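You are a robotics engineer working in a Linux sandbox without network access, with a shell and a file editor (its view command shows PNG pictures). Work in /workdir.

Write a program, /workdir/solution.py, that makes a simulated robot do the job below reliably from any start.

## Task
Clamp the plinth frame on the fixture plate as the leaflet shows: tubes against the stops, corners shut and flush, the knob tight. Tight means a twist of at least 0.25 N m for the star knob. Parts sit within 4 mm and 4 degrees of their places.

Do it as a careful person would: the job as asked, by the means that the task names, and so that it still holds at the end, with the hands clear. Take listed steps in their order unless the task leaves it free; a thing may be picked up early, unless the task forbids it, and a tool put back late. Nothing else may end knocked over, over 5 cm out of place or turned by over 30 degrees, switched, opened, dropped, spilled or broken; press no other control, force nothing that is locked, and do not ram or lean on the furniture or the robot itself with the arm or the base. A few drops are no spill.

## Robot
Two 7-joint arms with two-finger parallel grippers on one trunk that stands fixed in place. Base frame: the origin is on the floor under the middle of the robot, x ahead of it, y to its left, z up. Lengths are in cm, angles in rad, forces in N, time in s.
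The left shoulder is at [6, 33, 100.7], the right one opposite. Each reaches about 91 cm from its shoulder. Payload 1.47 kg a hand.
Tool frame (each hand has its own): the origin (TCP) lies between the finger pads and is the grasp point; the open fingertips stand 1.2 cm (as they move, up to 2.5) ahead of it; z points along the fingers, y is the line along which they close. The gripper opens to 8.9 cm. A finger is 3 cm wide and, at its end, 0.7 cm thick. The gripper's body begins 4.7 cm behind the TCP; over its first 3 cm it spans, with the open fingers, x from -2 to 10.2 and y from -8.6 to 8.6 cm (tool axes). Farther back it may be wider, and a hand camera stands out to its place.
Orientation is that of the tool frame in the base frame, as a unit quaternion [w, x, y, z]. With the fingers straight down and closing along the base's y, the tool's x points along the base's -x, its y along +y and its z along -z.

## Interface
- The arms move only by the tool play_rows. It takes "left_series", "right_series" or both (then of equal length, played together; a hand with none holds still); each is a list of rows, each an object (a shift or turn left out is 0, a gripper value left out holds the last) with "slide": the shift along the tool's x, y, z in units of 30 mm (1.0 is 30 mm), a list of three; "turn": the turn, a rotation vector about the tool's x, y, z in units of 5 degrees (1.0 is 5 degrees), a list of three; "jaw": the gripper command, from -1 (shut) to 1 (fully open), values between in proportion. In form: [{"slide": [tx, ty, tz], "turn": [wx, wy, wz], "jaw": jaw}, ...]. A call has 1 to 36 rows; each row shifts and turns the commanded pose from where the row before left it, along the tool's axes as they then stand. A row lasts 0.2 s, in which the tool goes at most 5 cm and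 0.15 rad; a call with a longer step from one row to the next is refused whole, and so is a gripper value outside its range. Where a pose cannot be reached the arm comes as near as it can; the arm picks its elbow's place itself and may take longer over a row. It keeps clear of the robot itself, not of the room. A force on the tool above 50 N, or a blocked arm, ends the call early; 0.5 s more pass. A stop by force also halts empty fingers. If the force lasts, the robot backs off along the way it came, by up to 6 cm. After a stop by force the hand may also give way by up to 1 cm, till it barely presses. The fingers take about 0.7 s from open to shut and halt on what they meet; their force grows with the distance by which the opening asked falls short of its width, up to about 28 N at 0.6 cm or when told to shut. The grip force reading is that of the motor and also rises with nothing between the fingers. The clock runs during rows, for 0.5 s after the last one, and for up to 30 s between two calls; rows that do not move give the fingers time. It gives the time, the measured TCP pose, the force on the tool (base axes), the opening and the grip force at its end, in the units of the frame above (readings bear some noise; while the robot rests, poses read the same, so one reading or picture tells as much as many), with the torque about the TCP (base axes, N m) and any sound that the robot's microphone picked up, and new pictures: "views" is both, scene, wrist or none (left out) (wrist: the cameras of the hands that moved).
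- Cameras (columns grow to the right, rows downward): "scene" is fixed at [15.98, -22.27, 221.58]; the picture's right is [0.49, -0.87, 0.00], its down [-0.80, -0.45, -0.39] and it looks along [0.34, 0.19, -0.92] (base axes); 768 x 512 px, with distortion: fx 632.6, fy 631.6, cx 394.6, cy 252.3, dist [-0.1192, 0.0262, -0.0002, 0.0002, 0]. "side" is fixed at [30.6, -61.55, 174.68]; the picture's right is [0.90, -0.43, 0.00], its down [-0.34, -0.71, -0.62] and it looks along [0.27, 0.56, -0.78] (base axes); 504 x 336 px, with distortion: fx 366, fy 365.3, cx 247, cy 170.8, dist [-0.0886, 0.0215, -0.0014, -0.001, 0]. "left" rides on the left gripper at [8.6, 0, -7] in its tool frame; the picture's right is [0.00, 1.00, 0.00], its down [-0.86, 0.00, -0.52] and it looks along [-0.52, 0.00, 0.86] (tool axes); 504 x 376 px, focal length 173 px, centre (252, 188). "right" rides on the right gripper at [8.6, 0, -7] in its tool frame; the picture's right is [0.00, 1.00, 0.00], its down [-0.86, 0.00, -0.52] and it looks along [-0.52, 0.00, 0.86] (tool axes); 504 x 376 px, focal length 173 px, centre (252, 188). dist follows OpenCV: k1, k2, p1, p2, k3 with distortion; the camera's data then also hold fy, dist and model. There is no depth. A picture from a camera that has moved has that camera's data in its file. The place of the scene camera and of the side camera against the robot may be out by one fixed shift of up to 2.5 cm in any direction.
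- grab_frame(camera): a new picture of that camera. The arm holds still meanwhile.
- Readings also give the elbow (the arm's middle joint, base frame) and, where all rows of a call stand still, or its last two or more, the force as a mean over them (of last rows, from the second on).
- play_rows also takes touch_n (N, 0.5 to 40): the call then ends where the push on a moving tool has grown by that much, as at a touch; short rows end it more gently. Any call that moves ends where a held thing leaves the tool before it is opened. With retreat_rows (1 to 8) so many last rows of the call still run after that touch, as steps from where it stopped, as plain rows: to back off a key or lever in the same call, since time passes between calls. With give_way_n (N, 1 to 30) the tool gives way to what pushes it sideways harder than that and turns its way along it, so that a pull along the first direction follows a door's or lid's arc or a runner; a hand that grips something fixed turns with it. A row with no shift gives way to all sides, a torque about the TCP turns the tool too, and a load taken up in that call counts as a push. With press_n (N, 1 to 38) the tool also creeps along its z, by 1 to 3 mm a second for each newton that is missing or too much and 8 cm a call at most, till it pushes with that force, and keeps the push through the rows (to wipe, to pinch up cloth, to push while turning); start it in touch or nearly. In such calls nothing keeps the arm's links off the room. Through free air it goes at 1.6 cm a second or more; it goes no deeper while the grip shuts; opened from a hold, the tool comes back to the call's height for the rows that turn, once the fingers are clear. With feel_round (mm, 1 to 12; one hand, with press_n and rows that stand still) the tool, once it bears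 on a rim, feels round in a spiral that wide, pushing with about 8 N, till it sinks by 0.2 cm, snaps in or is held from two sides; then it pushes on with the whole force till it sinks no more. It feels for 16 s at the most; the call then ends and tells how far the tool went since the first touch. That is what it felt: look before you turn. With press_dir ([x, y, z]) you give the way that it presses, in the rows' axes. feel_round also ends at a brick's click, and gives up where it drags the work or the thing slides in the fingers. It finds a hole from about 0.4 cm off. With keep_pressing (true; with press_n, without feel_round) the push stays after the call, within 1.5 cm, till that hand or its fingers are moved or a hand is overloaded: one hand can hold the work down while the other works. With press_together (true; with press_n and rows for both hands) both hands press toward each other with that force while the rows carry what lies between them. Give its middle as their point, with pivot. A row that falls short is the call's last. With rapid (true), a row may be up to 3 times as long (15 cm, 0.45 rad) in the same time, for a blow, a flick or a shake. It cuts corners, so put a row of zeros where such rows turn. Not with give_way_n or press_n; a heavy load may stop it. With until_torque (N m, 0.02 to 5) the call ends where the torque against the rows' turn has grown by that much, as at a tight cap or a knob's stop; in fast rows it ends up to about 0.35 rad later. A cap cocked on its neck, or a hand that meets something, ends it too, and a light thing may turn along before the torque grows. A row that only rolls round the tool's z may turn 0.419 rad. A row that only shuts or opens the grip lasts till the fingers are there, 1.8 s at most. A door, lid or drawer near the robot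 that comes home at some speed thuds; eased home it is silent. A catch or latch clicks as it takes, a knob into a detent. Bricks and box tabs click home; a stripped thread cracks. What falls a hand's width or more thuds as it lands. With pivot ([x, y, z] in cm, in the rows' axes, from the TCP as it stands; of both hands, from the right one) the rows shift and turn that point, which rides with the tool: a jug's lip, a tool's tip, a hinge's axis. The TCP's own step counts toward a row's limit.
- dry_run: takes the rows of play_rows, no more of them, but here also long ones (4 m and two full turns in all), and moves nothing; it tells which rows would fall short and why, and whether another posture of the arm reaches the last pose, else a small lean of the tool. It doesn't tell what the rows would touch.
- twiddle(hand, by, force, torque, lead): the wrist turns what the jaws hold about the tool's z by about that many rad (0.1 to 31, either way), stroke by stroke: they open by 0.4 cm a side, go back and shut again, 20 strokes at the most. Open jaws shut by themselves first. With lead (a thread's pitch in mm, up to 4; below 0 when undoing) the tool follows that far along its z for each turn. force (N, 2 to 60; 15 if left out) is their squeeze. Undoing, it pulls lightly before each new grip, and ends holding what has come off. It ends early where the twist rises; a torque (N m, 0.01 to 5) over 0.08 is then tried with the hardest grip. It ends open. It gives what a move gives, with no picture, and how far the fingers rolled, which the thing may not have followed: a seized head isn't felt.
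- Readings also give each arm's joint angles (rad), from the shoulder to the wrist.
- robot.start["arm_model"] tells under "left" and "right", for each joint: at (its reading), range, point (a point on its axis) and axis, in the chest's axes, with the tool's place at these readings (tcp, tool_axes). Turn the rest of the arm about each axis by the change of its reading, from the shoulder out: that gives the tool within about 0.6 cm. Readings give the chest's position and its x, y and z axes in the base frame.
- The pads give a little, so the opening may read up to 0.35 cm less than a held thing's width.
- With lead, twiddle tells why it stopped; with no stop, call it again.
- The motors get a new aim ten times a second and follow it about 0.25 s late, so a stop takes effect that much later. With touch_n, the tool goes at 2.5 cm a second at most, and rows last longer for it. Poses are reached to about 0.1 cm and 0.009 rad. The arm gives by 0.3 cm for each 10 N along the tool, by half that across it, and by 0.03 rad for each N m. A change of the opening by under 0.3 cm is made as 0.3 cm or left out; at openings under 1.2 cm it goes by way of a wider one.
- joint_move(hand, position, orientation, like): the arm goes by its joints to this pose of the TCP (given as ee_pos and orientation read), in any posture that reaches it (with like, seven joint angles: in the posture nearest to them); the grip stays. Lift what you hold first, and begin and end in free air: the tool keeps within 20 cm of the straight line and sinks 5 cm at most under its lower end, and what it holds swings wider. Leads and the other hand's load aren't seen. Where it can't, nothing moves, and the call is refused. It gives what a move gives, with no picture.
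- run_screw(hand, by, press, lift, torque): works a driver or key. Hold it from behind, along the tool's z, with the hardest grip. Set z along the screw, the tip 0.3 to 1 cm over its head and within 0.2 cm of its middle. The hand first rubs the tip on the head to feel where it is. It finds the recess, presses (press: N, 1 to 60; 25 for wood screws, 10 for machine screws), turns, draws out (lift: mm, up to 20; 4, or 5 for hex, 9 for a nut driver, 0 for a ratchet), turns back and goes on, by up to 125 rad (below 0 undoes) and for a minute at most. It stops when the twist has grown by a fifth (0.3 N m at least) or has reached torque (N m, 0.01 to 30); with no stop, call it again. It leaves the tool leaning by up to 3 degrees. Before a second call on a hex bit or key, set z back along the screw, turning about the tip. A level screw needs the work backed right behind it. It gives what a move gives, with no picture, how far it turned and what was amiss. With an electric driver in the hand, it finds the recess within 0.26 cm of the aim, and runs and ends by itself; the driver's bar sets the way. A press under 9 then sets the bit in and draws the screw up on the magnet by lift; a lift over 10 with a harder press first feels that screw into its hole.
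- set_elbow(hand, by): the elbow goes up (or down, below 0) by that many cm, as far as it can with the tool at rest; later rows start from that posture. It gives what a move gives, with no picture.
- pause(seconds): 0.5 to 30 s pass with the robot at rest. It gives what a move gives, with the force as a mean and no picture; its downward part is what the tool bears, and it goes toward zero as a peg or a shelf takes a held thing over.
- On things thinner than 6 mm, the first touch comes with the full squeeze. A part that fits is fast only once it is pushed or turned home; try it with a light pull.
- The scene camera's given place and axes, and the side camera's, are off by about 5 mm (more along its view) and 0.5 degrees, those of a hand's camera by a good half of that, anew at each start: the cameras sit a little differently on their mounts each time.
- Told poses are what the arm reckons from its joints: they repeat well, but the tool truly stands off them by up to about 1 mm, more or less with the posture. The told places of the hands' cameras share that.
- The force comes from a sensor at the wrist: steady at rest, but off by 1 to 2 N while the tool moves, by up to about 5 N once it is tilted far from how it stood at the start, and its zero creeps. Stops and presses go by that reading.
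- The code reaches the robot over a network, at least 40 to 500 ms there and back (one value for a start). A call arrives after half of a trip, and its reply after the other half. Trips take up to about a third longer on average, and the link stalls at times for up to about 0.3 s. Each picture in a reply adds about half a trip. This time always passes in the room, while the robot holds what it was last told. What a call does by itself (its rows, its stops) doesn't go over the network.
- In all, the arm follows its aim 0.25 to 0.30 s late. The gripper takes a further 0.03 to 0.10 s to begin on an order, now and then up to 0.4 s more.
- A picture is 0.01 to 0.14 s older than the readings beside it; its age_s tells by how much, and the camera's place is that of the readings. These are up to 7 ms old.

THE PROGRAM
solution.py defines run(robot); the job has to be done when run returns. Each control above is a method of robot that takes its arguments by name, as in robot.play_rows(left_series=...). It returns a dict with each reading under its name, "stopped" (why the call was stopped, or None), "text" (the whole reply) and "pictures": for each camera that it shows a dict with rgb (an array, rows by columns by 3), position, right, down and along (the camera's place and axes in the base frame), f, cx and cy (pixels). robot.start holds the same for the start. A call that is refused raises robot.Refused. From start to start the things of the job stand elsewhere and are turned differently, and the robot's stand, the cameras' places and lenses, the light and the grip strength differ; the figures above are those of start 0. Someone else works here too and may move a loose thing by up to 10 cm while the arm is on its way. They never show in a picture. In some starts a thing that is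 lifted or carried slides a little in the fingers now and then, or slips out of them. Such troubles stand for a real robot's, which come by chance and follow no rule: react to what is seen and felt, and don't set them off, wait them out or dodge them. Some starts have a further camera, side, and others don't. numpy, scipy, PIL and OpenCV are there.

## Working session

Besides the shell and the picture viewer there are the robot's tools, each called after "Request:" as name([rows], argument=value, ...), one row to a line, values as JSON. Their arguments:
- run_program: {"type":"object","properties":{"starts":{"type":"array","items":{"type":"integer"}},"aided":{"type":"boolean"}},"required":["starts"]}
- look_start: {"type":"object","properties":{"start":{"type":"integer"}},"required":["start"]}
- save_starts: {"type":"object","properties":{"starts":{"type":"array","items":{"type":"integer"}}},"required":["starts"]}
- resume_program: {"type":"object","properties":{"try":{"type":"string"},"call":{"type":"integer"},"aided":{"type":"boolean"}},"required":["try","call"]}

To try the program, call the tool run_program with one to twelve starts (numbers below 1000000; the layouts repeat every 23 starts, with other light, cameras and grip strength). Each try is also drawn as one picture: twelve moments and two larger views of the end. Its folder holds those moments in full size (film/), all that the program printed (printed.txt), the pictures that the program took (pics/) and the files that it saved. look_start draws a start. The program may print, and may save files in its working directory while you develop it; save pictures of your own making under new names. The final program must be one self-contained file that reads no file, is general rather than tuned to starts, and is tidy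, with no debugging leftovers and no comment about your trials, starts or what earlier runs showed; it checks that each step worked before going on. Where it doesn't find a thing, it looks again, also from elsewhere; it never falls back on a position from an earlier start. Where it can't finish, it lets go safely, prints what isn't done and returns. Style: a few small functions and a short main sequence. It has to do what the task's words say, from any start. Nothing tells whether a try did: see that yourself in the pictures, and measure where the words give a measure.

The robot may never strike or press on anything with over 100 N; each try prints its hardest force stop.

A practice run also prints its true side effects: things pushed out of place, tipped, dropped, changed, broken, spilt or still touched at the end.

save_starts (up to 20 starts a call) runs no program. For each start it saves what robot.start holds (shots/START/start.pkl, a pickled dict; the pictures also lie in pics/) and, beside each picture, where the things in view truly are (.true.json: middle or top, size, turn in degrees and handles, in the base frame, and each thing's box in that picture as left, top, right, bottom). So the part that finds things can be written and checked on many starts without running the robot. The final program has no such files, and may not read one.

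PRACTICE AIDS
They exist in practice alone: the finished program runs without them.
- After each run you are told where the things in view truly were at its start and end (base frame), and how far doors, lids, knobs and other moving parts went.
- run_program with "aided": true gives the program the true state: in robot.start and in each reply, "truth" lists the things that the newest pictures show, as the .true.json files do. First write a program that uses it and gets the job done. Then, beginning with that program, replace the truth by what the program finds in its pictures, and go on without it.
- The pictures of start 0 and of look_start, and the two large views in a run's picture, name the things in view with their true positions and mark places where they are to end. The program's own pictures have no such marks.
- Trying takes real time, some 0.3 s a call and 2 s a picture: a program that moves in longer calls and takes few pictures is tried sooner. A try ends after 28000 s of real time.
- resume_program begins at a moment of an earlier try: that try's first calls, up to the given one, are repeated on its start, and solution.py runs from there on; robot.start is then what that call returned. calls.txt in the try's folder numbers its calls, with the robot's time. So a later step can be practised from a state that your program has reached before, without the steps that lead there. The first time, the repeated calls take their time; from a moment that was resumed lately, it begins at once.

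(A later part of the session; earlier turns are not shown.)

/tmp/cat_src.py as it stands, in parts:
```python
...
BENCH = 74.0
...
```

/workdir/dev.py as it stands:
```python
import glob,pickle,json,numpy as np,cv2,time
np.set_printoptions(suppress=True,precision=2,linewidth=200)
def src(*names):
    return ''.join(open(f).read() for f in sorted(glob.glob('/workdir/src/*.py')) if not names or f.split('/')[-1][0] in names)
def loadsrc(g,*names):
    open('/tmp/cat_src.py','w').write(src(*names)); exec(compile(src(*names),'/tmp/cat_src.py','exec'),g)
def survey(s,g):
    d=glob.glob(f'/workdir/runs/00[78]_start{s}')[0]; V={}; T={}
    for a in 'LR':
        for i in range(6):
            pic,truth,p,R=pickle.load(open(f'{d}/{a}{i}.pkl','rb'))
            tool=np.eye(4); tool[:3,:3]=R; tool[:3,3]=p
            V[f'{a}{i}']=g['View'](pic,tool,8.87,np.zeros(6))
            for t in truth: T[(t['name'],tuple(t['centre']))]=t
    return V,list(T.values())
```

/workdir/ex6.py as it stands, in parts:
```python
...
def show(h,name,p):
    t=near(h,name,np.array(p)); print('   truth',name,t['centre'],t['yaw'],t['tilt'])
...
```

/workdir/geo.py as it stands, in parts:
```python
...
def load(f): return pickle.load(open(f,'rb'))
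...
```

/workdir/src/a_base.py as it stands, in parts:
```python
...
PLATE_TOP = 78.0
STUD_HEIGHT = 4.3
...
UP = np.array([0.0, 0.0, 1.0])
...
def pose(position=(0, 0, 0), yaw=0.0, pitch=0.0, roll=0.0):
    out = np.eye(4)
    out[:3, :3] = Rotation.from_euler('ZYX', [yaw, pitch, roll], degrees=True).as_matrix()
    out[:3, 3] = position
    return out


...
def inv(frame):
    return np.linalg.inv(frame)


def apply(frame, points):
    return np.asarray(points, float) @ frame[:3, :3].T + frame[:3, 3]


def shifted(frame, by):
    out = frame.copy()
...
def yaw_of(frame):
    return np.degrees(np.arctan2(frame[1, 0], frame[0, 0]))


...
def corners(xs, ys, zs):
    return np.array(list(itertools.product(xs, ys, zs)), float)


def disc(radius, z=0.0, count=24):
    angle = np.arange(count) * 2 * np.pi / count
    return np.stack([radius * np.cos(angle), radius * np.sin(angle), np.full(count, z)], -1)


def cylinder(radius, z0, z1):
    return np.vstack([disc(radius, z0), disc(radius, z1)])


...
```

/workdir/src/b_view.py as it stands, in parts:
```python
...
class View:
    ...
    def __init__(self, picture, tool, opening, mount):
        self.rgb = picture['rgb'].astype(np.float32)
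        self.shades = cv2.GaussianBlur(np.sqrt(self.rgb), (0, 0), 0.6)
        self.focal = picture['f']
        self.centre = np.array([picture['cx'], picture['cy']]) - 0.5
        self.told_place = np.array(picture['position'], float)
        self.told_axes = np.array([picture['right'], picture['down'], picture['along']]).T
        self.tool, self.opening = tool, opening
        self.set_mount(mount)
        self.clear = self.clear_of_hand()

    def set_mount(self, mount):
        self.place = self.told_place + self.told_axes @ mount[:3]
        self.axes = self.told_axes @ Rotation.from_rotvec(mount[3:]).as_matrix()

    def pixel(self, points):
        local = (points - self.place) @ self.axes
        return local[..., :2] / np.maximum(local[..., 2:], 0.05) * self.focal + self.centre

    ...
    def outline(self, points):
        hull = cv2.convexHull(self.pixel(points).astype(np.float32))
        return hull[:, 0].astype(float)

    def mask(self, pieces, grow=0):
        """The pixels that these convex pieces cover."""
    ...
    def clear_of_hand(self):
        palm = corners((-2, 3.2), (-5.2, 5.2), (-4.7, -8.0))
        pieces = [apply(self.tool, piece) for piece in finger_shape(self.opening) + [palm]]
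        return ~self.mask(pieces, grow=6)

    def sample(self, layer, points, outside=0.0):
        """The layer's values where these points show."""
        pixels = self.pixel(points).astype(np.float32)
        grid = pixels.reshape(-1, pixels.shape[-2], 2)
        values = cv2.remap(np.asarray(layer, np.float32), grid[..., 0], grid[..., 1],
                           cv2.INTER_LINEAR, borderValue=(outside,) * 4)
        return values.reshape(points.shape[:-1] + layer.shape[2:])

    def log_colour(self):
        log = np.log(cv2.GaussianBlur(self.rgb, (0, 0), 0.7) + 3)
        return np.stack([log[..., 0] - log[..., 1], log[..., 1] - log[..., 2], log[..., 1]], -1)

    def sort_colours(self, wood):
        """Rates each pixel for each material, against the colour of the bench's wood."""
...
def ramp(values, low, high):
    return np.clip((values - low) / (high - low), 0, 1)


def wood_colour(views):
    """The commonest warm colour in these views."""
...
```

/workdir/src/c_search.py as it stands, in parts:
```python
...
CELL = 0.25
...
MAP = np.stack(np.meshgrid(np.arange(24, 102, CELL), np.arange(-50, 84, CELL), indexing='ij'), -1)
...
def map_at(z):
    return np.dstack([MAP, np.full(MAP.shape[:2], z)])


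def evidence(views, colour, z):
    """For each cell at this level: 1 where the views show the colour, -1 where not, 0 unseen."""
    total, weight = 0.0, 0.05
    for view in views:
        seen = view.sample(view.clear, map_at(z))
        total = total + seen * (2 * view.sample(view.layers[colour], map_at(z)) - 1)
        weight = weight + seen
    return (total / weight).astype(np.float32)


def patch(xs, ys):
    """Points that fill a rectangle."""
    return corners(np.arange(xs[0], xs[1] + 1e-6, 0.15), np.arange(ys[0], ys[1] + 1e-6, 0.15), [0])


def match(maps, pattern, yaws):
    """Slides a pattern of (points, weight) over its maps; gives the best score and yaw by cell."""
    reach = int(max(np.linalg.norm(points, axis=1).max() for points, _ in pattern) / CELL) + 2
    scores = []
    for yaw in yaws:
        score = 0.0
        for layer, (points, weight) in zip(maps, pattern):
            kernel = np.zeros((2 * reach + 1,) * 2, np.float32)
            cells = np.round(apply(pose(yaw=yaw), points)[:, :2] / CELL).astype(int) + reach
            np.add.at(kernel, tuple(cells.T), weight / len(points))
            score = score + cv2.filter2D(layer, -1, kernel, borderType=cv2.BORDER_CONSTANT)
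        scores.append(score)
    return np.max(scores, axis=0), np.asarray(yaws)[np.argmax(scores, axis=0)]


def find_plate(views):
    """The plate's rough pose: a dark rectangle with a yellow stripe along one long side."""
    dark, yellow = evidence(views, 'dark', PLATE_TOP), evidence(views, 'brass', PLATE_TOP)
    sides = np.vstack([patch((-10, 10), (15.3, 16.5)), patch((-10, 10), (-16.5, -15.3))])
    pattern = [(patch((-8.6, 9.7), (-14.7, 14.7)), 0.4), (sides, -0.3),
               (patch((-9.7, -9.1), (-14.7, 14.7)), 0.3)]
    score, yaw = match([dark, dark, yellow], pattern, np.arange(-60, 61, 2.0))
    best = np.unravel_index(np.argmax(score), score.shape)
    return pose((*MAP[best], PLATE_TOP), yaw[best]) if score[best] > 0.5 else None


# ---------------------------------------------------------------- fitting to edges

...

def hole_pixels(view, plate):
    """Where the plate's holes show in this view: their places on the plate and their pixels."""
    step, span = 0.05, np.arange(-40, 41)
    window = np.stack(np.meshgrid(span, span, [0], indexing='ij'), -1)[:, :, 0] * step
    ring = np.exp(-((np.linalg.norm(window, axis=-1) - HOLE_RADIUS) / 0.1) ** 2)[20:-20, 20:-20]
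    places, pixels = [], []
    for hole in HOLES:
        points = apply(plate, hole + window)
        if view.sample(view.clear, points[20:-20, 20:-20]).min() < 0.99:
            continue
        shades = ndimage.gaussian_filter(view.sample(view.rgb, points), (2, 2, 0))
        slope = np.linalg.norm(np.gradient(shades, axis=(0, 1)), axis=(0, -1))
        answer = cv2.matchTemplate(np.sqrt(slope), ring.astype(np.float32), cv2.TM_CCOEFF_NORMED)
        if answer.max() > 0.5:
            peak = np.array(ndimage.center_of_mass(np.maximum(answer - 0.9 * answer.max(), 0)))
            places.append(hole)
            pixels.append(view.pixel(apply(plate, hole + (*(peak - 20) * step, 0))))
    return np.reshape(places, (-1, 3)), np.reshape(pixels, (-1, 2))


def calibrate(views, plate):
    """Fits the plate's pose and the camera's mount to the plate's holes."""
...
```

View /workdir/v/m.png

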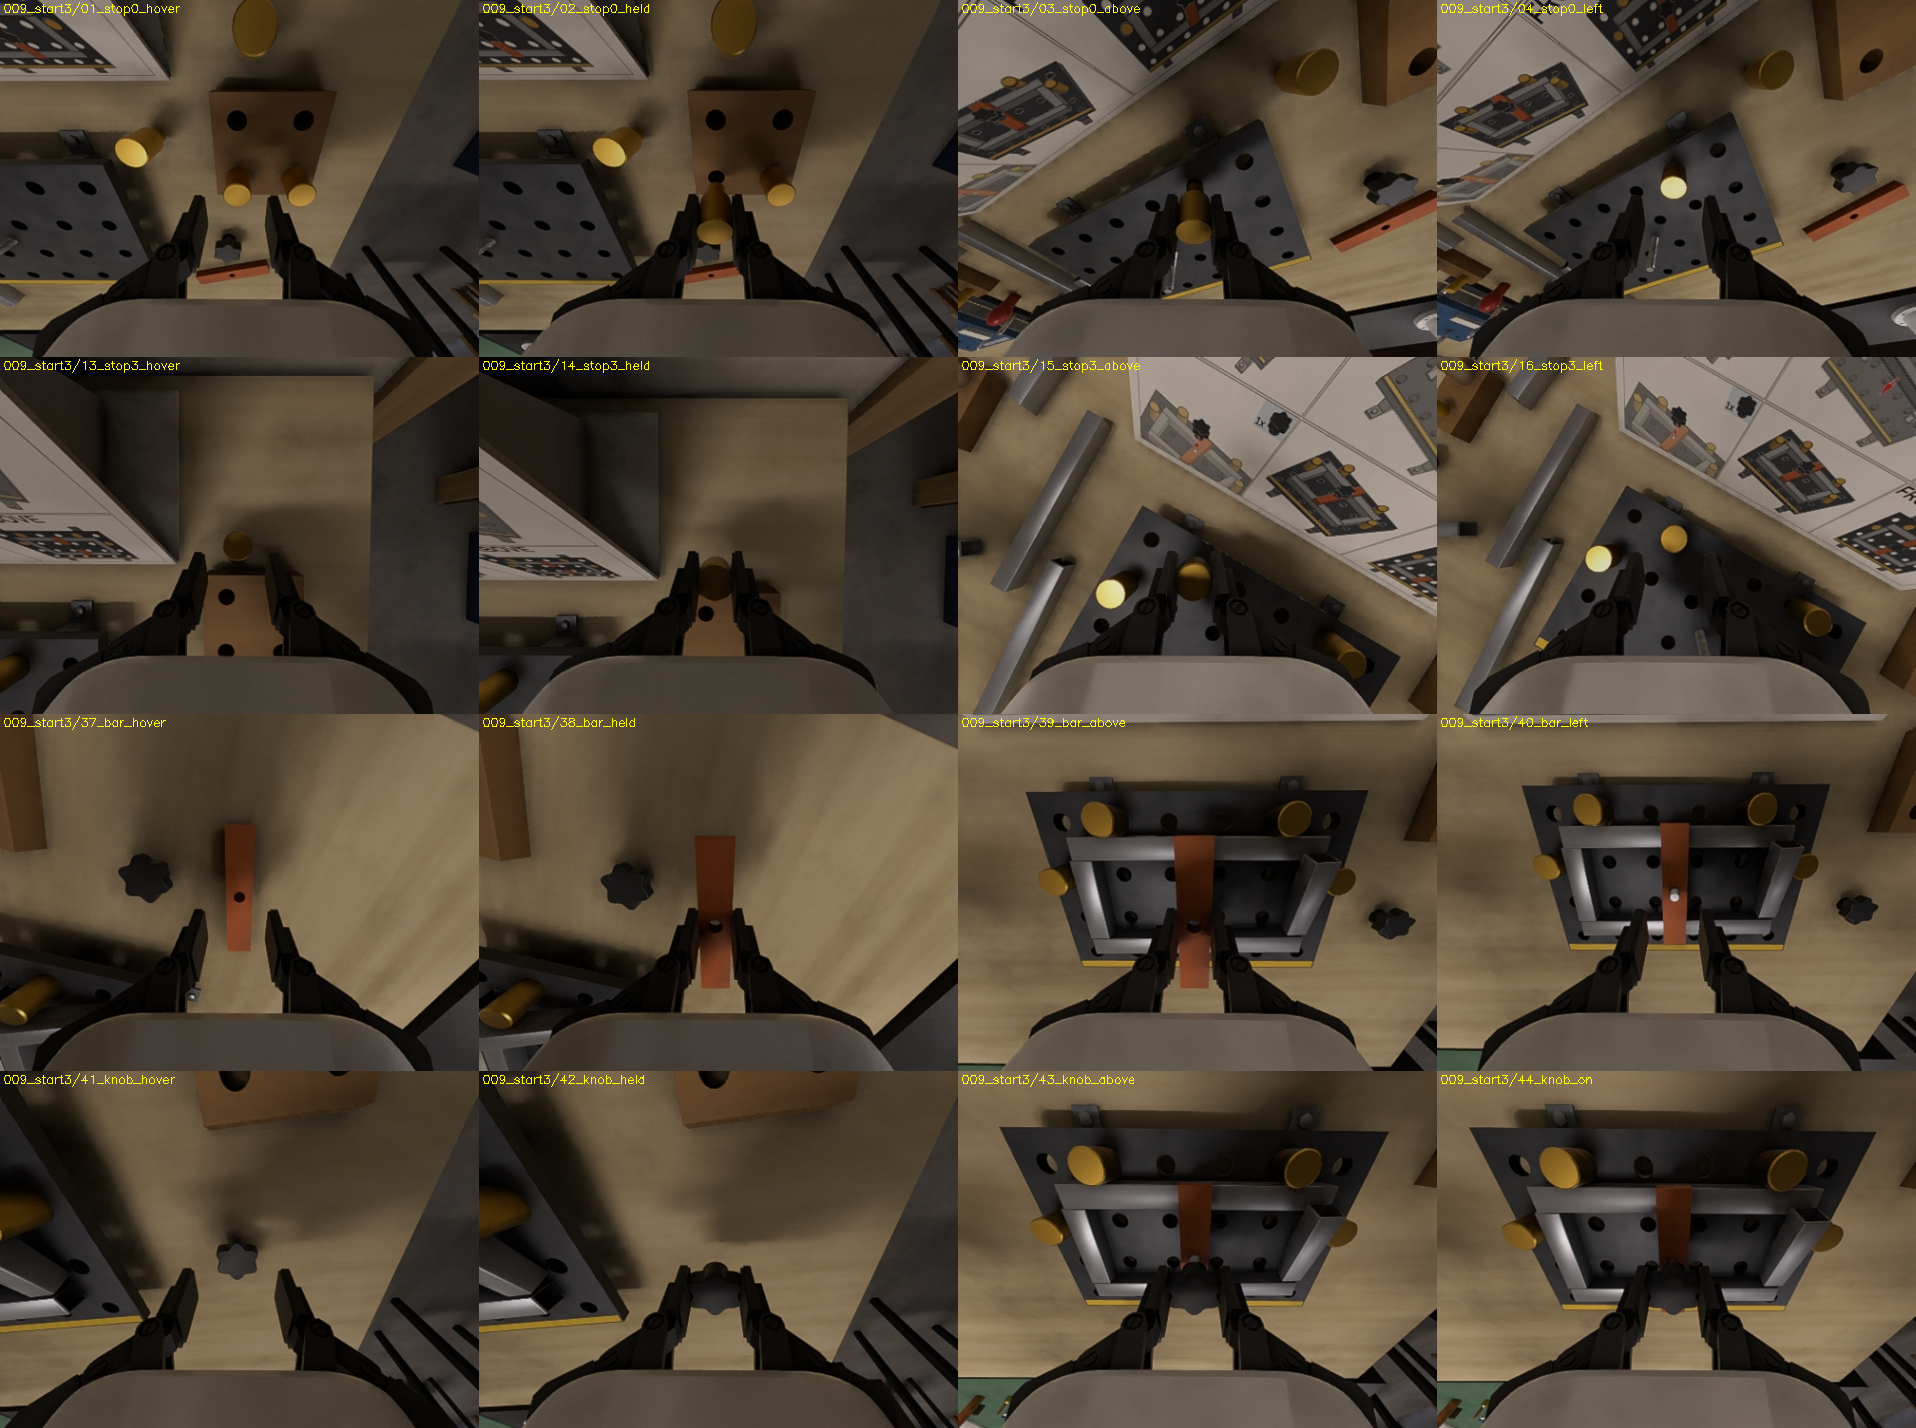

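```bash
cd /workdir
git init -q 2>/dev/null; printf 'runs\nshots\nv\npics\nstart0\n__pycache__\n' > .gitignore; git add -A >/dev/null 2>&1; git commit -qm wip; 
python3 - <<'E'
s=open('/workdir/src/a_base.py').read()
s=s.replace('''def apply(frame, points):
    return np.asarray(points, float) @ frame[:3, :3].T + frame[:3, 3]
''','''def apply(frame, points):
    """The points as seen from outside this frame, or from outside each of a stack of frames."""
    shift = frame[:3, 3] if frame.ndim == 2 else frame[:, None, :3, 3]
    return np.asarray(points, float) @ np.swapaxes(frame[..., :3, :3], -1, -2) + shift
''')
open('/workdir/src/a_base.py','w').write(s)
E
cat > src/a_parts.py <<'E'


# ---------------------------------------------------------------- the things on the bench

@dataclass(frozen=True, eq=False)
class Kind:
    """A shape, with its origin at the middle of its foot and its length along x."""
    name: str
    count: int
    colour: str
    pieces: list      # convex point sets
    top: np.ndarray   # the outline of its top face
    period: float     # turning it by this much changes nothing

    @property
    def height(self):
        return self.top[:, 2].max()


@dataclass(eq=False)
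class Part:
    kind: Kind
    pose: np.ndarray
    score: float = 1.0

    @property
    def pieces(self):
        return [apply(self.pose, piece) for piece in self.kind.pieces]

    @property
    def upright(self):
        return self.pose[2, 2] > 0.9


def block(name, count, colour, length, width, height):
    box = corners((-length / 2, length / 2), (-width / 2, width / 2), (0, height))
    return Kind(name, count, colour, [box], box[[1, 3, 7, 5]], 180)


def star(z):
    rim = disc(1.0, count=36)
    return rim * (1.825 + 0.275 * np.cos(np.arange(36) * np.pi / 3))[:, None] + z * UP


LONG = block('long tube', 2, 'grey', 22.4, 2, 2)
SHORT = block('short tube', 2, 'grey', 8.3, 2, 2)
BAR = block('clamp bar', 1, 'orange', 12.8, 2.5, 1.2)
STOP = Kind('locating stop', 4, 'brass', [cylinder(1.25, 2, 5), cylinder(0.8, 0, 2)],
            disc(1.25, 5), 15)
KNOB = Kind('star knob', 1, 'grey', [np.vstack([star(1.3), star(2.7)]), cylinder(1, 0, 1.3)],
            star(2.7), 60)
RACK = block('rack', 1, 'brown', 10, 10, 2.4)
PLATE = Kind('plate', 1, 'grey', [corners((-10, 10), (-15, 15), (-4, 0)),
                                  cylinder(0.5, 0, STUD_HEIGHT)], disc(0.5, STUD_HEIGHT), 360)
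BOARD = np.array([(0, -21, 0.4), (0, 21, 0.4), (13.4, 21, 26.5), (13.4, -21, 26.5)])
LEAFLET = Kind('leaflet', 2, 'grey', [np.vstack([BOARD, corners((0, 19.3), (-21, 21), (0,))])],
               BOARD, 360)
RACK_FLOOR = 0.4
LYING = pose((-2.5, 0, 1.25), pitch=90)
E
cat > src/d_find.py <<'E'


# ---------------------------------------------------------------- finding the parts

def along(outline, count):
    """The same number of points on each side of an outline, and the way that side runs."""
    sides = np.roll(outline, -1, axis=0) - outline
    shares = (np.arange(count) + 0.5) / count
    points = outline[:, None] + sides[:, None] * shares[:, None]
    return points.reshape(-1, 3), np.repeat(sides, count, axis=0)


def edges_of(view, part):
    """Points on the part's edges, in its own frame, and their normals in the picture."""
    outlines = [part.kind.top] if part.upright else []
    if part.kind is STOP:
        for piece in STOP.pieces[:1 if part.upright else 2]:
            pixels = view.pixel(apply(part.pose, piece)).astype(np.float32)
            outlines.append(piece[cv2.convexHull(pixels, returnPoints=False)[:, 0]])
    points, runs = map(np.vstack, zip(*[along(line, max(2, 64 // len(line))) for line in outlines]))
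    runs = view.pixel(apply(part.pose, points + runs / 50)) - view.pixel(apply(part.pose, points))
    normals = runs[:, ::-1] * (1, -1) / (np.linalg.norm(runs, axis=1, keepdims=True) + 1e-9)
    return points, normals


def contrasts(view, part, poses, gap):
    """The contrast across each edge point at each of these poses, and which points show."""
    points, normals = edges_of(view, part)
    shown = view.shows(apply(part.pose, points))
    pixels = view.pixel(apply(poses, points))
    steps = view.read(view.shades, pixels + gap * normals) - view.read(view.shades, pixels - gap * normals)
    return np.linalg.norm(steps, axis=-1), shown


def nudges(span, turn):
    """A grid of small level moves."""
    moves = corners(*[np.linspace(-1, 1, 7)] * 2, np.linspace(-1, 1, 7) if turn else [0])
    return np.array([pose((x * span, y * span, 0), yaw * turn) for x, y, yaw in moves])


def refine(views, part, span=0.6):
    """Shifts and turns the part till its edges lie on those of the pictures, and scores it."""
    lever = np.linalg.norm(np.vstack(part.kind.pieces)[:, :2], axis=1).max()
    while span > 0.03:
        turn = 0 if part.kind is STOP and part.upright else np.degrees(span / max(lever, 2))
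        middle = pose(apply(part.pose, UP * part.kind.height / 2))
        poses = middle @ nudges(span, turn) @ inv(middle) @ part.pose
        total = np.zeros(len(poses))
        for view in views:
            scale = view.focal / np.linalg.norm(view.place - middle[:3, 3])
            contrast, shown = contrasts(view, part, poses, max(1.0, span * scale / 3))
            total += np.sqrt(contrast) @ shown * scale
        part = Part(part.kind, poses[np.argmax(total)] if total.any() else part.pose)
        span /= 2
    return Part(part.kind, part.pose, likeness(views, part))


def likeness(views, part):
    """From 0 to 1: how well the pictures bear out the part's colour and edges."""
    if part.kind is STOP:
        inside = np.vstack([disc(0.7, z, 8) for z in ((2.6, 3.5, 4.6) if part.upright else (1, 3, 4.3))])
    else:
        middle, rim = part.kind.top.mean(axis=0), along(part.kind.top, 48 // len(part.kind.top))[0]
        inside = np.vstack([middle + (rim - middle) * share for share in (0.4, 0.75)])
    inside = apply(part.pose, inside)
    colour, edge = np.zeros(2), np.zeros(2)
    for view in views:
        weight = (20 / np.linalg.norm(view.place - part.pose[:3, 3])) ** 2
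        shown = view.shows(inside)
        colour += weight * np.array([view.sample(view.layers[part.kind.colour], inside) @ shown, shown.sum()]) / len(shown)
        contrast, shown = contrasts(view, part, part.pose[None], 1.5)
        edge += weight * np.array([ramp(contrast[0], 0.25, 0.75) @ shown, shown.sum()]) / len(shown)
    part.dbg = (colour[0] / (colour[1] + 0.02), edge[0] / (edge[1] + 0.02), edge[1])
    DBG[:] = part.dbg
    return colour[0] / (colour[1] + 0.02) * edge[0] / (edge[1] + 0.02)
DBG=[0,0,0]

def ring(inner, outer):
    points = patch((-outer, outer), (-outer, outer))
    radius = np.linalg.norm(points, axis=1)
    return points[(radius >= inner) & (radius <= outer)]


def pattern_of(kind, lying):
    """Levels over the floor, each with weighted patches where the colour is or is not."""
    if lying:
        return {1.25: [(patch((-0.3, 2.3), (-1, 1)), 0.3), (patch((-2.2, -0.6), (-0.5, 0.5)), 0.2),
                       (ring(3.1, 3.8), -0.1), (patch((-2.4, -0.8), (1.1, 1.6)), -0.1),
                       (patch((-2.4, -0.8), (-1.6, -1.1)), -0.1)],
                4.5: [(patch((-2, 2), (-0.5, 0.5)), -0.2)]}
    if kind is STOP:
        return {z: [(ring(0, 1.05), 0.3), (ring(1.6, 2.2), -0.2)] for z in (2.9, 4.8)}
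    if kind is KNOB:
        return {2.4: [(ring(0, 1.6), 0.5), (ring(2.4, 3.0), -0.5)]}
    if kind is LEAFLET:
        return {0.5: [(patch((0.3, 3), (-20.7, 20.7)), 0.3), (patch((-2.5, -0.5), (-21, 21)), -0.3)]
                + [(patch((0.3, 4), (18.5, 20.7)) * (1, side, 1), 0.1) for side in (1, -1)]
                + [(patch((0, 10), (21.4, 23)) * (1, side, 1), -0.1) for side in (1, -1)]}
    x, y, z = kind.top.max(axis=0)
    flanks = [patch((-x, x), (y + 0.3, y + 0.9)), patch((x + 0.3, x + 1.2), (-y, y))]
    tips = patch((x - 1.5, x - 0.2), (0.2 - y, y - 0.2))
    return {z: [(patch((0.2 - x, x - 0.2), (0.2 - y, y - 0.2)), 0.4), (tips, 0.1), (-tips, 0.1)]
            + [(flank * side, -0.1) for flank in flanks for side in (1, -1)]}


def candidates(views, kind, floor, where, lying=False):
    """Rough poses at which the pictures suggest a thing of this kind."""
    pattern = pattern_of(kind, lying)
    maps = {z: evidence(views, kind.colour, floor + z) for z in pattern}
    yaws = (np.arange(0, 360, 10) if lying else [0] if kind in (STOP, KNOB)
            else np.arange(-20, 21, 2) if kind is LEAFLET else np.arange(0, 180, 3))
    score, yaw = match(maps, pattern, yaws)
    peaks = np.argwhere((score == ndimage.maximum_filter(score, 11)) & (score > 0.3) & where)
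    for cell in sorted(map(tuple, peaks), key=lambda cell: -score[cell])[:kind.count + 3]:
        for turn in (0, 20, 40) if kind is KNOB else (0,):
            frame = pose((*MAP[cell], floor), yaw[cell] + turn)
            yield Part(kind, frame @ LYING if lying else frame, score[cell])
E
python3 - <<'E'
s=open('/workdir/src/b_view.py').read()
i=s.index("    def sample("); j=s.index("    def log_colour")
s=s[:i]+'''    def read(self, layer, pixels):
        grid = pixels.reshape(-1, *pixels.shape[-2:]).astype(np.float32)
        values = cv2.remap(np.asarray(layer, np.float32), grid, None, cv2.INTER_LINEAR)
        return values.reshape(pixels.shape[:-1] + layer.shape[2:])

    def sample(self, layer, points):
        """The layer's values where these points show, and 0 outside the picture."""
        return self.read(layer, self.pixel(points))

    def shows(self, points):
        """1 for the points that neither the hand, a leaflet nor the plate hides, else 0."""
        low = points[..., 2].max() < PLATE_TOP - 0.1
        return self.sample(self.clear & ~self.plate if low else self.clear, points)

'''+s[j:]
s=s.replace("        self.clear = self.clear_of_hand()\n","        self.clear = self.clear_of_hand()\n        self.plate = np.zeros_like(self.clear)\n")
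s=s.replace("        return ~self.mask(pieces, grow=6)","        return np.pad(~self.mask(pieces, grow=6)[4:-4, 4:-4], 4)")
open('/workdir/src/b_view.py','w').write(s)
s=open('/workdir/src/c_search.py').read()
i=s.index("def evidence("); j=s.index("def patch")
s=s[:i]+'''def evidence(views, colour, z):
    """For each cell at this level: 1 where the views show the colour, -1 where not, 0 unseen."""
    total, weight, points = 0.0, 0.02, map_at(z)
    for view in views:
        value = view.sample(view.layers[colour], points)
        say = view.shows(points) * (2 - value) * (20 / np.linalg.norm(points - view.place, axis=-1)) ** 2
        total, weight = total + say * (2 * value - 1), weight + say
    return (total / weight).astype(np.float32)


'''+s[j:]
i=s.index("def match("); j=s.index("# ---------------------------------------------------------------- fitting to edges")
s=s[:i]+'''def match(maps, pattern, yaws):
    """Slides weighted patches over their maps; gives the best score and its yaw for each cell."""
    scores = np.zeros((len(yaws), *MAP.shape[:2]), np.float32)
    for key, patches in pattern.items():
        points = np.vstack([points for points, _ in patches])
        weights = np.concatenate([np.full(len(p), weight / len(p)) for p, weight in patches])
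        for score, yaw in zip(scores, yaws):
            cells = np.round(apply(pose(yaw=yaw), points)[:, :2] / CELL).astype(int)
            reach = abs(cells).max(axis=0)
            kernel = np.zeros(2 * reach + 1, np.float32)
            np.add.at(kernel, tuple((cells + reach).T), weights)
            score += cv2.filter2D(maps[key], -1, kernel, borderType=cv2.BORDER_CONSTANT)
    return scores.max(axis=0), np.asarray(yaws)[scores.argmax(axis=0)]


def find_plate(views):
    """The plate's rough pose: a dark rectangle with a yellow stripe along one long side."""
    sides = np.vstack([patch((-10, 10), (15.3, 16.5)), patch((-10, 10), (-16.5, -15.3))])
    pattern = {'dark': [(patch((-8.6, 9.7), (-14.7, 14.7)), 0.4), (sides, -0.3)],
               'brass': [(patch((-9.7, -9.1), (-14.7, 14.7)), 0.3)]}
    maps = {colour: evidence(views, colour, PLATE_TOP) for colour in pattern}
    score, yaw = match(maps, pattern, np.arange(-60, 61, 2))
    best = np.unravel_index(np.argmax(score), score.shape)
    return pose((*MAP[best], PLATE_TOP), yaw[best]) if score[best] > 0.5 else None


'''+s[s.index("def hole_pixels"):]
open('/workdir/src/c_search.py','w').write(s)
E
cat > t_cal.py <<'E'
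from dev import *
loadsrc(globals(),'a','b','c')
out={}
for s in range(23):
    V,T=survey(s,globals()); r={}
    for a in 'LR':
        vs=[V[a+str(i)] for i in range(6)]
        w=wood_colour(vs[:3])
        for v in vs: v.sort_colours(w)
        pl=find_plate([vs[0],vs[2],vs[3]])
        p,m,e=calibrate(vs[3:]+[vs[0]],pl)
        r[a]=(p,m,w)
        print(s,a,pl[:2,3],'|',p[:3,3],round(yaw_of(p),2),round(e,3))
    out[s]=r
pickle.dump(out,open('v/cal.pkl','wb'))
E
python3 t_cal.py | paste - - 
cat >> dev.py <<'E'
def ready(s,g):
    V,T=survey(s,g); cal=pickle.load(open('/workdir/v/cal.pkl','rb'))[s]
    for n,v in V.items(): v.set_mount(cal[n[0]][1]); v.sort_colours(cal[n[0]][2])
    return V,T,cal['L'][0]
def truth_part(t,g):
    K={k.name:k for k in (g['LONG'],g['SHORT'],g['BAR'],g['STOP'],g['KNOB'])}; K['square stop rack']=g['RACK']; K['leaflet']=g['LEAFLET']
    k=K.get(t['name']); pose=g['pose']
    if k is None: return None
    c=np.array(t['centre'],float); y=t['yaw']
    if k is g['LEAFLET']: return g['Part'](k,pose((c[0],c[1],74),y+90)@pose((-9.65,0,0)))
    if k is g['BAR']: y+=90
    return g['Part'](k,pose(c,y,t['tilt'] if t['tilt']>60 else 0)@pose((0,0,-k.height/2)))
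E
```

```text
0 L [61.25  5.75] | [61.38  5.76 77.99] -0.2 0.015	0 R [61.75  6.  ] | [61.62  5.9  77.94] -0.1 0.01
1 L [61.5   5.75] | [61.47  5.81 78.05] -0.12 0.01	1 R [61.75  6.  ] | [61.53  5.98 78.  ] 0.19 0.017
2 L [61.25  5.5 ] | [61.43  5.84 77.77] -0.25 0.014	2 R [61.5   5.25] | [61.63  5.89 77.84] -0.09 0.01
3 L [61.75  6.  ] | [61.4   5.93 78.02] -0.06 0.013	3 R [61.75  5.75] | [61.47  6.04 77.8 ] 0.19 0.016
4 L [61.25 11.  ] | [61.36 11.02 78.01] -0.03 0.013	4 R [60.75 10.75] | [61.42 10.97 77.84] 0.02 0.008
5 L [61.5  6. ] | [61.48  5.96 78.03] -0.09 0.014	5 R [61.5   5.25] | [61.51  5.93 77.96] -0.03 0.014
6 L [61.5  6.5] | [61.4   6.12 78.12] -0.01 0.017	6 R [61.75  5.25] | [61.45  5.93 77.77] -0.13 0.011
7 L [61.75  6.25] | [61.5   6.11 78.04] -0.01 0.019	7 R [61.5  6. ] | [61.49  6.08 77.74] -0.1 0.025
8 L [61.75  6.25] | [61.58  6.01 77.99] 0.01 0.01	8 R [61.5   5.75] | [61.41  5.99 77.92] -0.01 0.015
9 L [61.5  6. ] | [61.38  5.9  77.87] -0.23 0.016	9 R [61.5  6. ] | [61.5   5.94 77.9 ] 0.02 0.011
10 L [61.25  5.75] | [61.49  5.85 78.02] -0.11 0.012	10 R [61.5   5.75] | [61.52  5.93 77.93] 0.01 0.01
11 L [61.75  6.  ] | [61.46  5.89 77.97] -0.18 0.014	11 R [61.5   6.25] | [61.52  6.03 77.93] 0.06 0.011
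12 L [61.25  5.5 ] | [61.36  5.92 78.05] -0.04 0.009	12 R [61.5   5.75] | [61.49  5.91 77.96] -0.11 0.009
13 L [61.5   6.25] | [61.43  6.05 78.19] -0.06 0.013	13 R [61.75  5.75] | [61.49  5.95 77.9 ] 0.05 0.011
14 L [61.25  6.25] | [61.41  6.08 77.98] -0.07 0.012	14 R [61.5   5.25] | [61.49  6.02 77.94] 0.07 0.011
15 L [61.5  6. ] | [61.57  6.08 77.99] 0.01 0.013	15 R [61.75  6.  ] | [61.45  5.98 78.01] -0.01 0.013
16 L [61.5  6.5] | [61.5   6.09 77.89] -0.02 0.023	16 R [61.75  5.25] | [61.52  5.91 77.95] -0.07 0.012
17 L [61.5   5.75] | [61.46  5.79 77.82] -0.16 0.012	17 R [61.25  6.  ] | [61.55  6.02 77.9 ] -0.03 0.015
18 L [61.75  5.25] | [61.52  5.71 77.56] -0.38 0.027	18 R [61.5  6.5] | [61.6   5.96 77.93] -0.38 0.025
19 L [61.5   5.75] | [61.45  6.08 78.03] 0.09 0.012	19 R [61.25  6.25] | [61.42  6.06 77.93] 0.04 0.012
20 L [61.5  6.5] | [61.4   5.99 77.91] -0.13 0.019	20 R [61.5   5.75] | [61.49  6.05 77.98] 0.02 0.01
21 L [61.5   5.75] | [61.54  5.92 78.16] 0.02 0.014	21 R [61.75  5.75] | [61.66  5.96 78.03] -0.09 0.012
22 L [61.75  6.5 ] | [61.56  6.07 77.98] 0.05 0.014	22 R [61.25  5.75] | [61.47  5.84 77.89] -0.17 0.012bash: git: command not found
```

```bash
cd /workdir && cat > t_find.py <<'E'
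from dev import *
import sys
loadsrc(globals(),'a','b','c','d')
def cen(p): return apply(p.pose,UP*p.kind.height/2)
for s in map(int,sys.argv[1:]):
    V,T,plate=ready(s,globals()); t0=time.time()
    views=[V[a+str(i)] for a in 'LR' for i in range(4)]
    TP=[p for p in (truth_part(t,globals()) for t in T) if p]
    for v in views: v.plate=v.mask(Part(PLATE,plate).pieces,grow=1)
    allw=np.ones(MAP.shape[:2],bool)
    def rep(kind,lying=False):
        out=[]
        for c in candidates(views,kind,BENCH,allw,lying):
            r=refine(views,c); d=list(DBG)
            tp=[p for p in TP if p.kind is kind and p.upright!=lying]
            e=min([cen(r)-cen(p) for p in tp],key=np.linalg.norm) if tp else np.ones(3)*99
            print(s,kind.name,'lying' if lying else '',cen(r),round(yaw_of(r.pose)),'coarse %.2f fine %.2f (col %.2f edge %.2f n %.1f)'%(c.score,r.score,*d),'err',e[:2] if np.linalg.norm(e)<3 else 'NONE')
            out.append(r)
        return out
    ls=rep(LEAFLET)
    for l in ls[:2]:
        for v in views: v.clear&=~v.mask(l.pieces,grow=2)
    for k in (RACK,LONG,SHORT,BAR,KNOB,STOP): rep(k)
    rep(STOP,True)
    print(time.time()-t0)
E
python3 t_find.py 2 14
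```

```text
2 leaflet  [77.53  5.3  87.25] 0 coarse 0.77 fine 0.83 (col 0.88 edge 0.94 n 0.7) err [ 0.08 -0.2 ]
2 leaflet  [76.24 69.55 87.25] 0 coarse 0.55 fine 0.63 (col 0.80 edge 0.79 n 0.1) err NONE
2 leaflet  [76.15 57.39 87.25] -2 coarse 0.53 fine 0.40 (col 0.66 edge 0.61 n 0.3) err NONE
2 leaflet  [77.49 -2.26 87.25] 0 coarse 0.41 fine 0.60 (col 0.79 edge 0.76 n 0.7) err NONE
2 leaflet  [77.08 17.04 87.25] 4 coarse 0.41 fine 0.37 (col 0.68 edge 0.54 n 0.7) err NONE
2 rack  [ 72.08 -23.59  75.2 ] 0 coarse 0.85 fine 0.93 (col 0.99 edge 0.94 n 1.6) err [ 0.08 -0.09]
2 long tube  [60.75 27.07 75.  ] 174 coarse 0.89 fine 0.89 (col 0.96 edge 0.93 n 1.5) err [-0.05 -0.23]
2 long tube  [64.94 31.75 75.  ] 0 coarse 0.86 fine 0.88 (col 0.94 edge 0.93 n 1.6) err [-0.06 -0.25]
2 long tube  [58.55 66.14 75.  ] 40 coarse 0.56 fine 0.54 (col 0.95 edge 0.57 n 0.3) err NONE
2 long tube  [61.8  68.58 75.  ] 119 coarse 0.51 fine 0.52 (col 0.93 edge 0.55 n 0.2) err NONE
2 long tube  [66.31 69.78 75.  ] 90 coarse 0.49 fine 0.65 (col 0.94 edge 0.70 n 0.2) err NONE
2 short tube  [73.44 38.09 75.  ] 156 coarse 0.88 fine 0.89 (col 0.95 edge 0.93 n 1.5) err [-0.06 -0.21]
2 short tube  [54.01 27.76 75.  ] 175 coarse 0.75 fine 0.76 (col 0.97 edge 0.78 n 1.3) err NONE
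2 short tube  [58.05 31.69 75.  ] 1 coarse 0.74 fine 0.76 (col 0.96 edge 0.79 n 1.5) err NONE
2 short tube  [67.7  26.35 75.  ] 174 coarse 0.72 fine 0.74 (col 0.95 edge 0.78 n 1.6) err NONE
2 short tube  [71.91 31.79 75.  ] 0 coarse 0.71 fine 0.74 (col 0.94 edge 0.78 n 1.7) err NONE
2 clamp bar  [45.55  0.67 74.6 ] 18 coarse 0.71 fine 0.88 (col 0.95 edge 0.92 n 0.5) err [0.15 0.07]
2 star knob  [ 60.76 -22.69  75.35] 21 coarse 0.91 fine 0.90 (col 0.93 edge 0.97 n 1.6) err [0.06 0.01]
2 star knob  [ 60.76 -22.69  75.35] 21 coarse 0.91 fine 0.90 (col 0.93 edge 0.97 n 1.6) err [0.06 0.01]
2 star knob  [ 60.76 -22.69  75.35] 21 coarse 0.91 fine 0.90 (col 0.93 edge 0.97 n 1.6) err [0.06 0.01]
2 star knob  [66.61 51.65 75.35] 20 coarse 0.64 fine 0.62 (col 0.83 edge 0.74 n 0.6) err NONE
2 star knob  [66.6  51.65 75.35] 20 coarse 0.64 fine 0.61 (col 0.83 edge 0.74 n 0.6) err NONE
2 star knob  [66.61 51.65 75.35] 21 coarse 0.64 fine 0.62 (col 0.83 edge 0.74 n 0.6) err NONE
2 star knob  [55.05 51.36 75.35] 5 coarse 0.64 fine 0.57 (col 0.84 edge 0.68 n 0.4) err NONE
2 star knob  [53.56 51.62 75.35] 30 coarse 0.64 fine 0.54 (col 0.82 edge 0.66 n 0.3) err NONE
2 star knob  [54.96 51.39 75.35] 48 coarse 0.64 fine 0.64 (col 0.85 edge 0.75 n 0.4) err NONE
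2 star knob  [59.32 51.64 75.35] -21 coarse 0.60 fine 0.62 (col 0.88 edge 0.70 n 0.6) err NONE
2 star knob  [59.11 51.56 75.35] 29 coarse 0.60 fine 0.62 (col 0.88 edge 0.70 n 0.6) err NONE
2 star knob  [59.11 51.56 75.35] 29 coarse 0.60 fine 0.62 (col 0.88 edge 0.70 n 0.6) err NONE
2 locating stop  [ 85.71 -27.21  76.5 ] 0 coarse 0.87 fine 0.95 (col 0.98 edge 0.97 n 0.9) err [-0.09 -0.01]
2 locating stop  [ 68.11 -12.89  76.5 ] 0 coarse 0.83 fine 0.96 (col 0.99 edge 0.97 n 1.5) err [ 0.01 -0.09]
2 locating stop  [ 59.45 -30.64  76.5 ] 0 coarse 0.82 fine 0.92 (col 0.97 edge 0.94 n 0.8) err [0.05 0.06]
2 locating stop  [69.06 46.14 76.5 ] 0 coarse 0.67 fine 0.41 (col 0.74 edge 0.55 n 0.9) err NONE
2 locating stop  [54.35 44.48 76.5 ] 0 coarse 0.48 fine 0.15 (col 0.31 edge 0.49 n 0.4) err NONE
2 locating stop  [ 82.86 -23.84  76.5 ] 0 coarse 0.46 fine 0.54 (col 0.75 edge 0.71 n 1.1) err NONE
2 locating stop lying [ 81.8  -23.61  75.25] 2 coarse 0.70 fine 0.87 (col 0.96 edge 0.91 n 1.4) err [ 0.1  -0.11]
2 locating stop lying [55.31 47.16 75.25] 117 coarse 0.49 fine 0.34 (col 0.50 edge 0.68 n 0.5) err NONE
2 locating stop lying [ 59.36 -32.54  75.25] -94 coarse 0.44 fine 0.57 (col 0.73 edge 0.78 n 0.8) err NONE
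2 locating stop lying [ 87.03 -28.55  75.25] -48 coarse 0.44 fine 0.39 (col 0.57 edge 0.69 n 1.1) err NONE
2 locating stop lying [68.88 47.17 75.25] -173 coarse 0.44 fine 0.36 (col 0.46 edge 0.78 n 1.0) err NONE
2 locating stop lying [71.22 18.24 75.25] -102 coarse 0.36 fine 0.00 (col 0.00 edge 0.84 n 0.1) err NONE
2 locating stop lying [71.41 -6.46 75.25] -92 coarse 0.35 fine 0.00 (col 0.00 edge 0.68 n 0.2) err NONE
7.102990627288818
14 leaflet  [77.75  6.02 87.25] 0 coarse 0.76 fine 0.82 (col 0.87 edge 0.94 n 0.7) err [0.   0.02]
14 leaflet  [76.21 69.86 87.25] 0 coarse 0.53 fine 0.64 (col 0.80 edge 0.80 n 0.1) err NONE
14 leaflet  [77.72 11.11 87.25] 0 coarse 0.52 fine 0.68 (col 0.86 edge 0.78 n 0.7) err NONE
14 leaflet  [76.25 59.66 87.25] 0 coarse 0.49 fine 0.36 (col 0.69 edge 0.52 n 0.3) err NONE
14 leaflet  [77.75 -2.07 87.25] 0 coarse 0.41 fine 0.59 (col 0.79 edge 0.74 n 0.7) err NONE
14 rack  [ 71.99 -23.41  75.2 ] 90 coarse 0.73 fine 0.85 (col 0.88 edge 0.96 n 1.6) err [-0.01  0.09]
14 long tube  [56.38 24.47 75.  ] 9 coarse 0.93 fine 0.94 (col 0.96 edge 0.97 n 1.1) err [-0.02 -0.03]
14 long tube  [71.44 30.84 75.  ] 178 coarse 0.92 fine 0.95 (col 0.97 edge 0.98 n 1.4) err [-0.06  0.04]
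14 long tube  [59.05 66.72 75.  ] 41 coarse 0.55 fine 0.60 (col 0.94 edge 0.63 n 0.3) err NONE
14 long tube  [61.6  68.94 75.  ] 121 coarse 0.50 fine 0.52 (col 0.94 edge 0.55 n 0.2) err NONE
14 long tube  [66.1  70.23 75.  ] 90 coarse 0.48 fine 0.64 (col 0.94 edge 0.68 n 0.2) err NONE
14 short tube  [67.94 35.98 75.  ] 12 coarse 0.93 fine 0.95 (col 0.97 edge 0.98 n 1.6) err [-0.06  0.08]
14 short tube  [44.2  36.58 75.  ] 51 coarse 0.91 fine 0.90 (col 0.94 edge 0.96 n 0.5) err [0.   0.08]
14 short tube  [63.3  25.64 75.  ] 9 coarse 0.78 fine 0.79 (col 0.97 edge 0.82 n 1.6) err NONE
14 short tube  [78.41 30.54 75.  ] 178 coarse 0.77 fine 0.69 (col 0.96 edge 0.71 n 1.3) err NONE
14 short tube  [64.43 31.15 75.  ] 178 coarse 0.75 fine 0.81 (col 0.97 edge 0.84 n 1.6) err NONE
14 clamp bar  [ 84.66 -25.34  74.6 ] 99 coarse 0.89 fine 0.93 (col 0.96 edge 0.96 n 1.0) err [-0.04  0.16]
14 clamp bar  [ 83.79 -19.51  74.6 ] 98 coarse 0.31 fine 0.54 (col 0.69 edge 0.78 n 0.7) err NONE
14 star knob  [ 60.38 -20.96  75.35] 17 coarse 0.88 fine 0.90 (col 0.92 edge 0.98 n 1.6) err [-0.02  0.14]
14 star knob  [ 60.38 -20.96  75.35] 17 coarse 0.88 fine 0.90 (col 0.92 edge 0.98 n 1.6) err [-0.02  0.14]
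14 star knob  [ 60.38 -20.96  75.35] 17 coarse 0.88 fine 0.90 (col 0.92 edge 0.98 n 1.6) err [-0.02  0.14]
14 star knob  [54.7  51.84 75.35] -4 coarse 0.66 fine 0.62 (col 0.88 edge 0.71 n 0.4) err NONE
14 star knob  [53.1  51.77 75.35] 52 coarse 0.66 fine 0.54 (col 0.77 edge 0.70 n 0.3) err NONE
14 star knob  [54.69 51.84 75.35] 56 coarse 0.66 fine 0.62 (col 0.88 edge 0.71 n 0.4) err NONE
14 star knob  [66.57 52.   75.35] 18 coarse 0.63 fine 0.62 (col 0.82 edge 0.75 n 0.6) err NONE
14 star knob  [66.59 51.99 75.35] 18 coarse 0.63 fine 0.63 (col 0.82 edge 0.76 n 0.6) err NONE
14 star knob  [66.59 51.99 75.35] 18 coarse 0.63 fine 0.63 (col 0.82 edge 0.76 n 0.6) err NONE
14 star knob  [58.84 51.89 75.35] 6 coarse 0.63 fine 0.58 (col 0.86 edge 0.68 n 0.6) err NONE
14 star knob  [59.17 52.17 75.35] 31 coarse 0.63 fine 0.60 (col 0.90 edge 0.67 n 0.6) err NONE
14 star knob  [59.19 52.17 75.35] 31 coarse 0.63 fine 0.60 (col 0.90 edge 0.67 n 0.6) err NONE
14 locating stop  [ 74.88 -20.72  76.5 ] 0 coarse 0.87 fine 0.96 (col 0.99 edge 0.97 n 1.6) err [ 0.08 -0.02]
14 locating stop  [ 66.57 -31.67  76.5 ] 0 coarse 0.84 fine 0.95 (col 0.98 edge 0.97 n 1.2) err [0.07 0.03]
14 locating stop  [ 72.46 -13.35  76.5 ] 0 coarse 0.83 fine 0.92 (col 0.99 edge 0.93 n 1.3) err [-0.14  0.05]
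14 locating stop  [68.98 46.38 76.5 ] 0 coarse 0.72 fine 0.47 (col 0.77 edge 0.62 n 0.8) err NONE
14 locating stop  [55.05 44.7  76.5 ] 0 coarse 0.51 fine 0.28 (col 0.44 edge 0.64 n 0.4) err NONE
14 locating stop  [ 81.99 -26.85  76.5 ] 0 coarse 0.40 fine 0.53 (col 0.69 edge 0.76 n 1.0) err NONE
14 locating stop  [51.46 18.56 76.5 ] 0 coarse 0.33 fine 0.39 (col 0.54 edge 0.72 n 0.9) err NONE
14 locating stop lying [ 81.23 -27.19  75.25] 11 coarse 0.79 fine 0.90 (col 0.97 edge 0.93 n 1.3) err [0.13 0.11]
14 locating stop lying [55.23 48.5  75.25] 101 coarse 0.49 fine 0.41 (col 0.51 edge 0.81 n 0.5) err NONE
14 locating stop lying [68.79 47.45 75.25] -171 coarse 0.44 fine 0.31 (col 0.41 edge 0.76 n 0.8) err NONE
14 locating stop lying [ 67.11 -33.39  75.25] 108 coarse 0.39 fine 0.45 (col 0.68 edge 0.66 n 1.1) err NONE
14 locating stop lying [71.09 -6.26 75.25] 108 coarse 0.36 fine 0.00 (col 0.00 edge 0.63 n 0.1) err NONE
14 locating stop lying [54.1  19.65 75.25] -13 coarse 0.36 fine 0.00 (col 0.00 edge 0.00 n 0.0) err NONE
14 locating stop lying [69.94 20.19 75.25] 173 coarse 0.35 fine 0.00 (col 0.00 edge 0.84 n 0.1) err NONE
7.545968532562256
```

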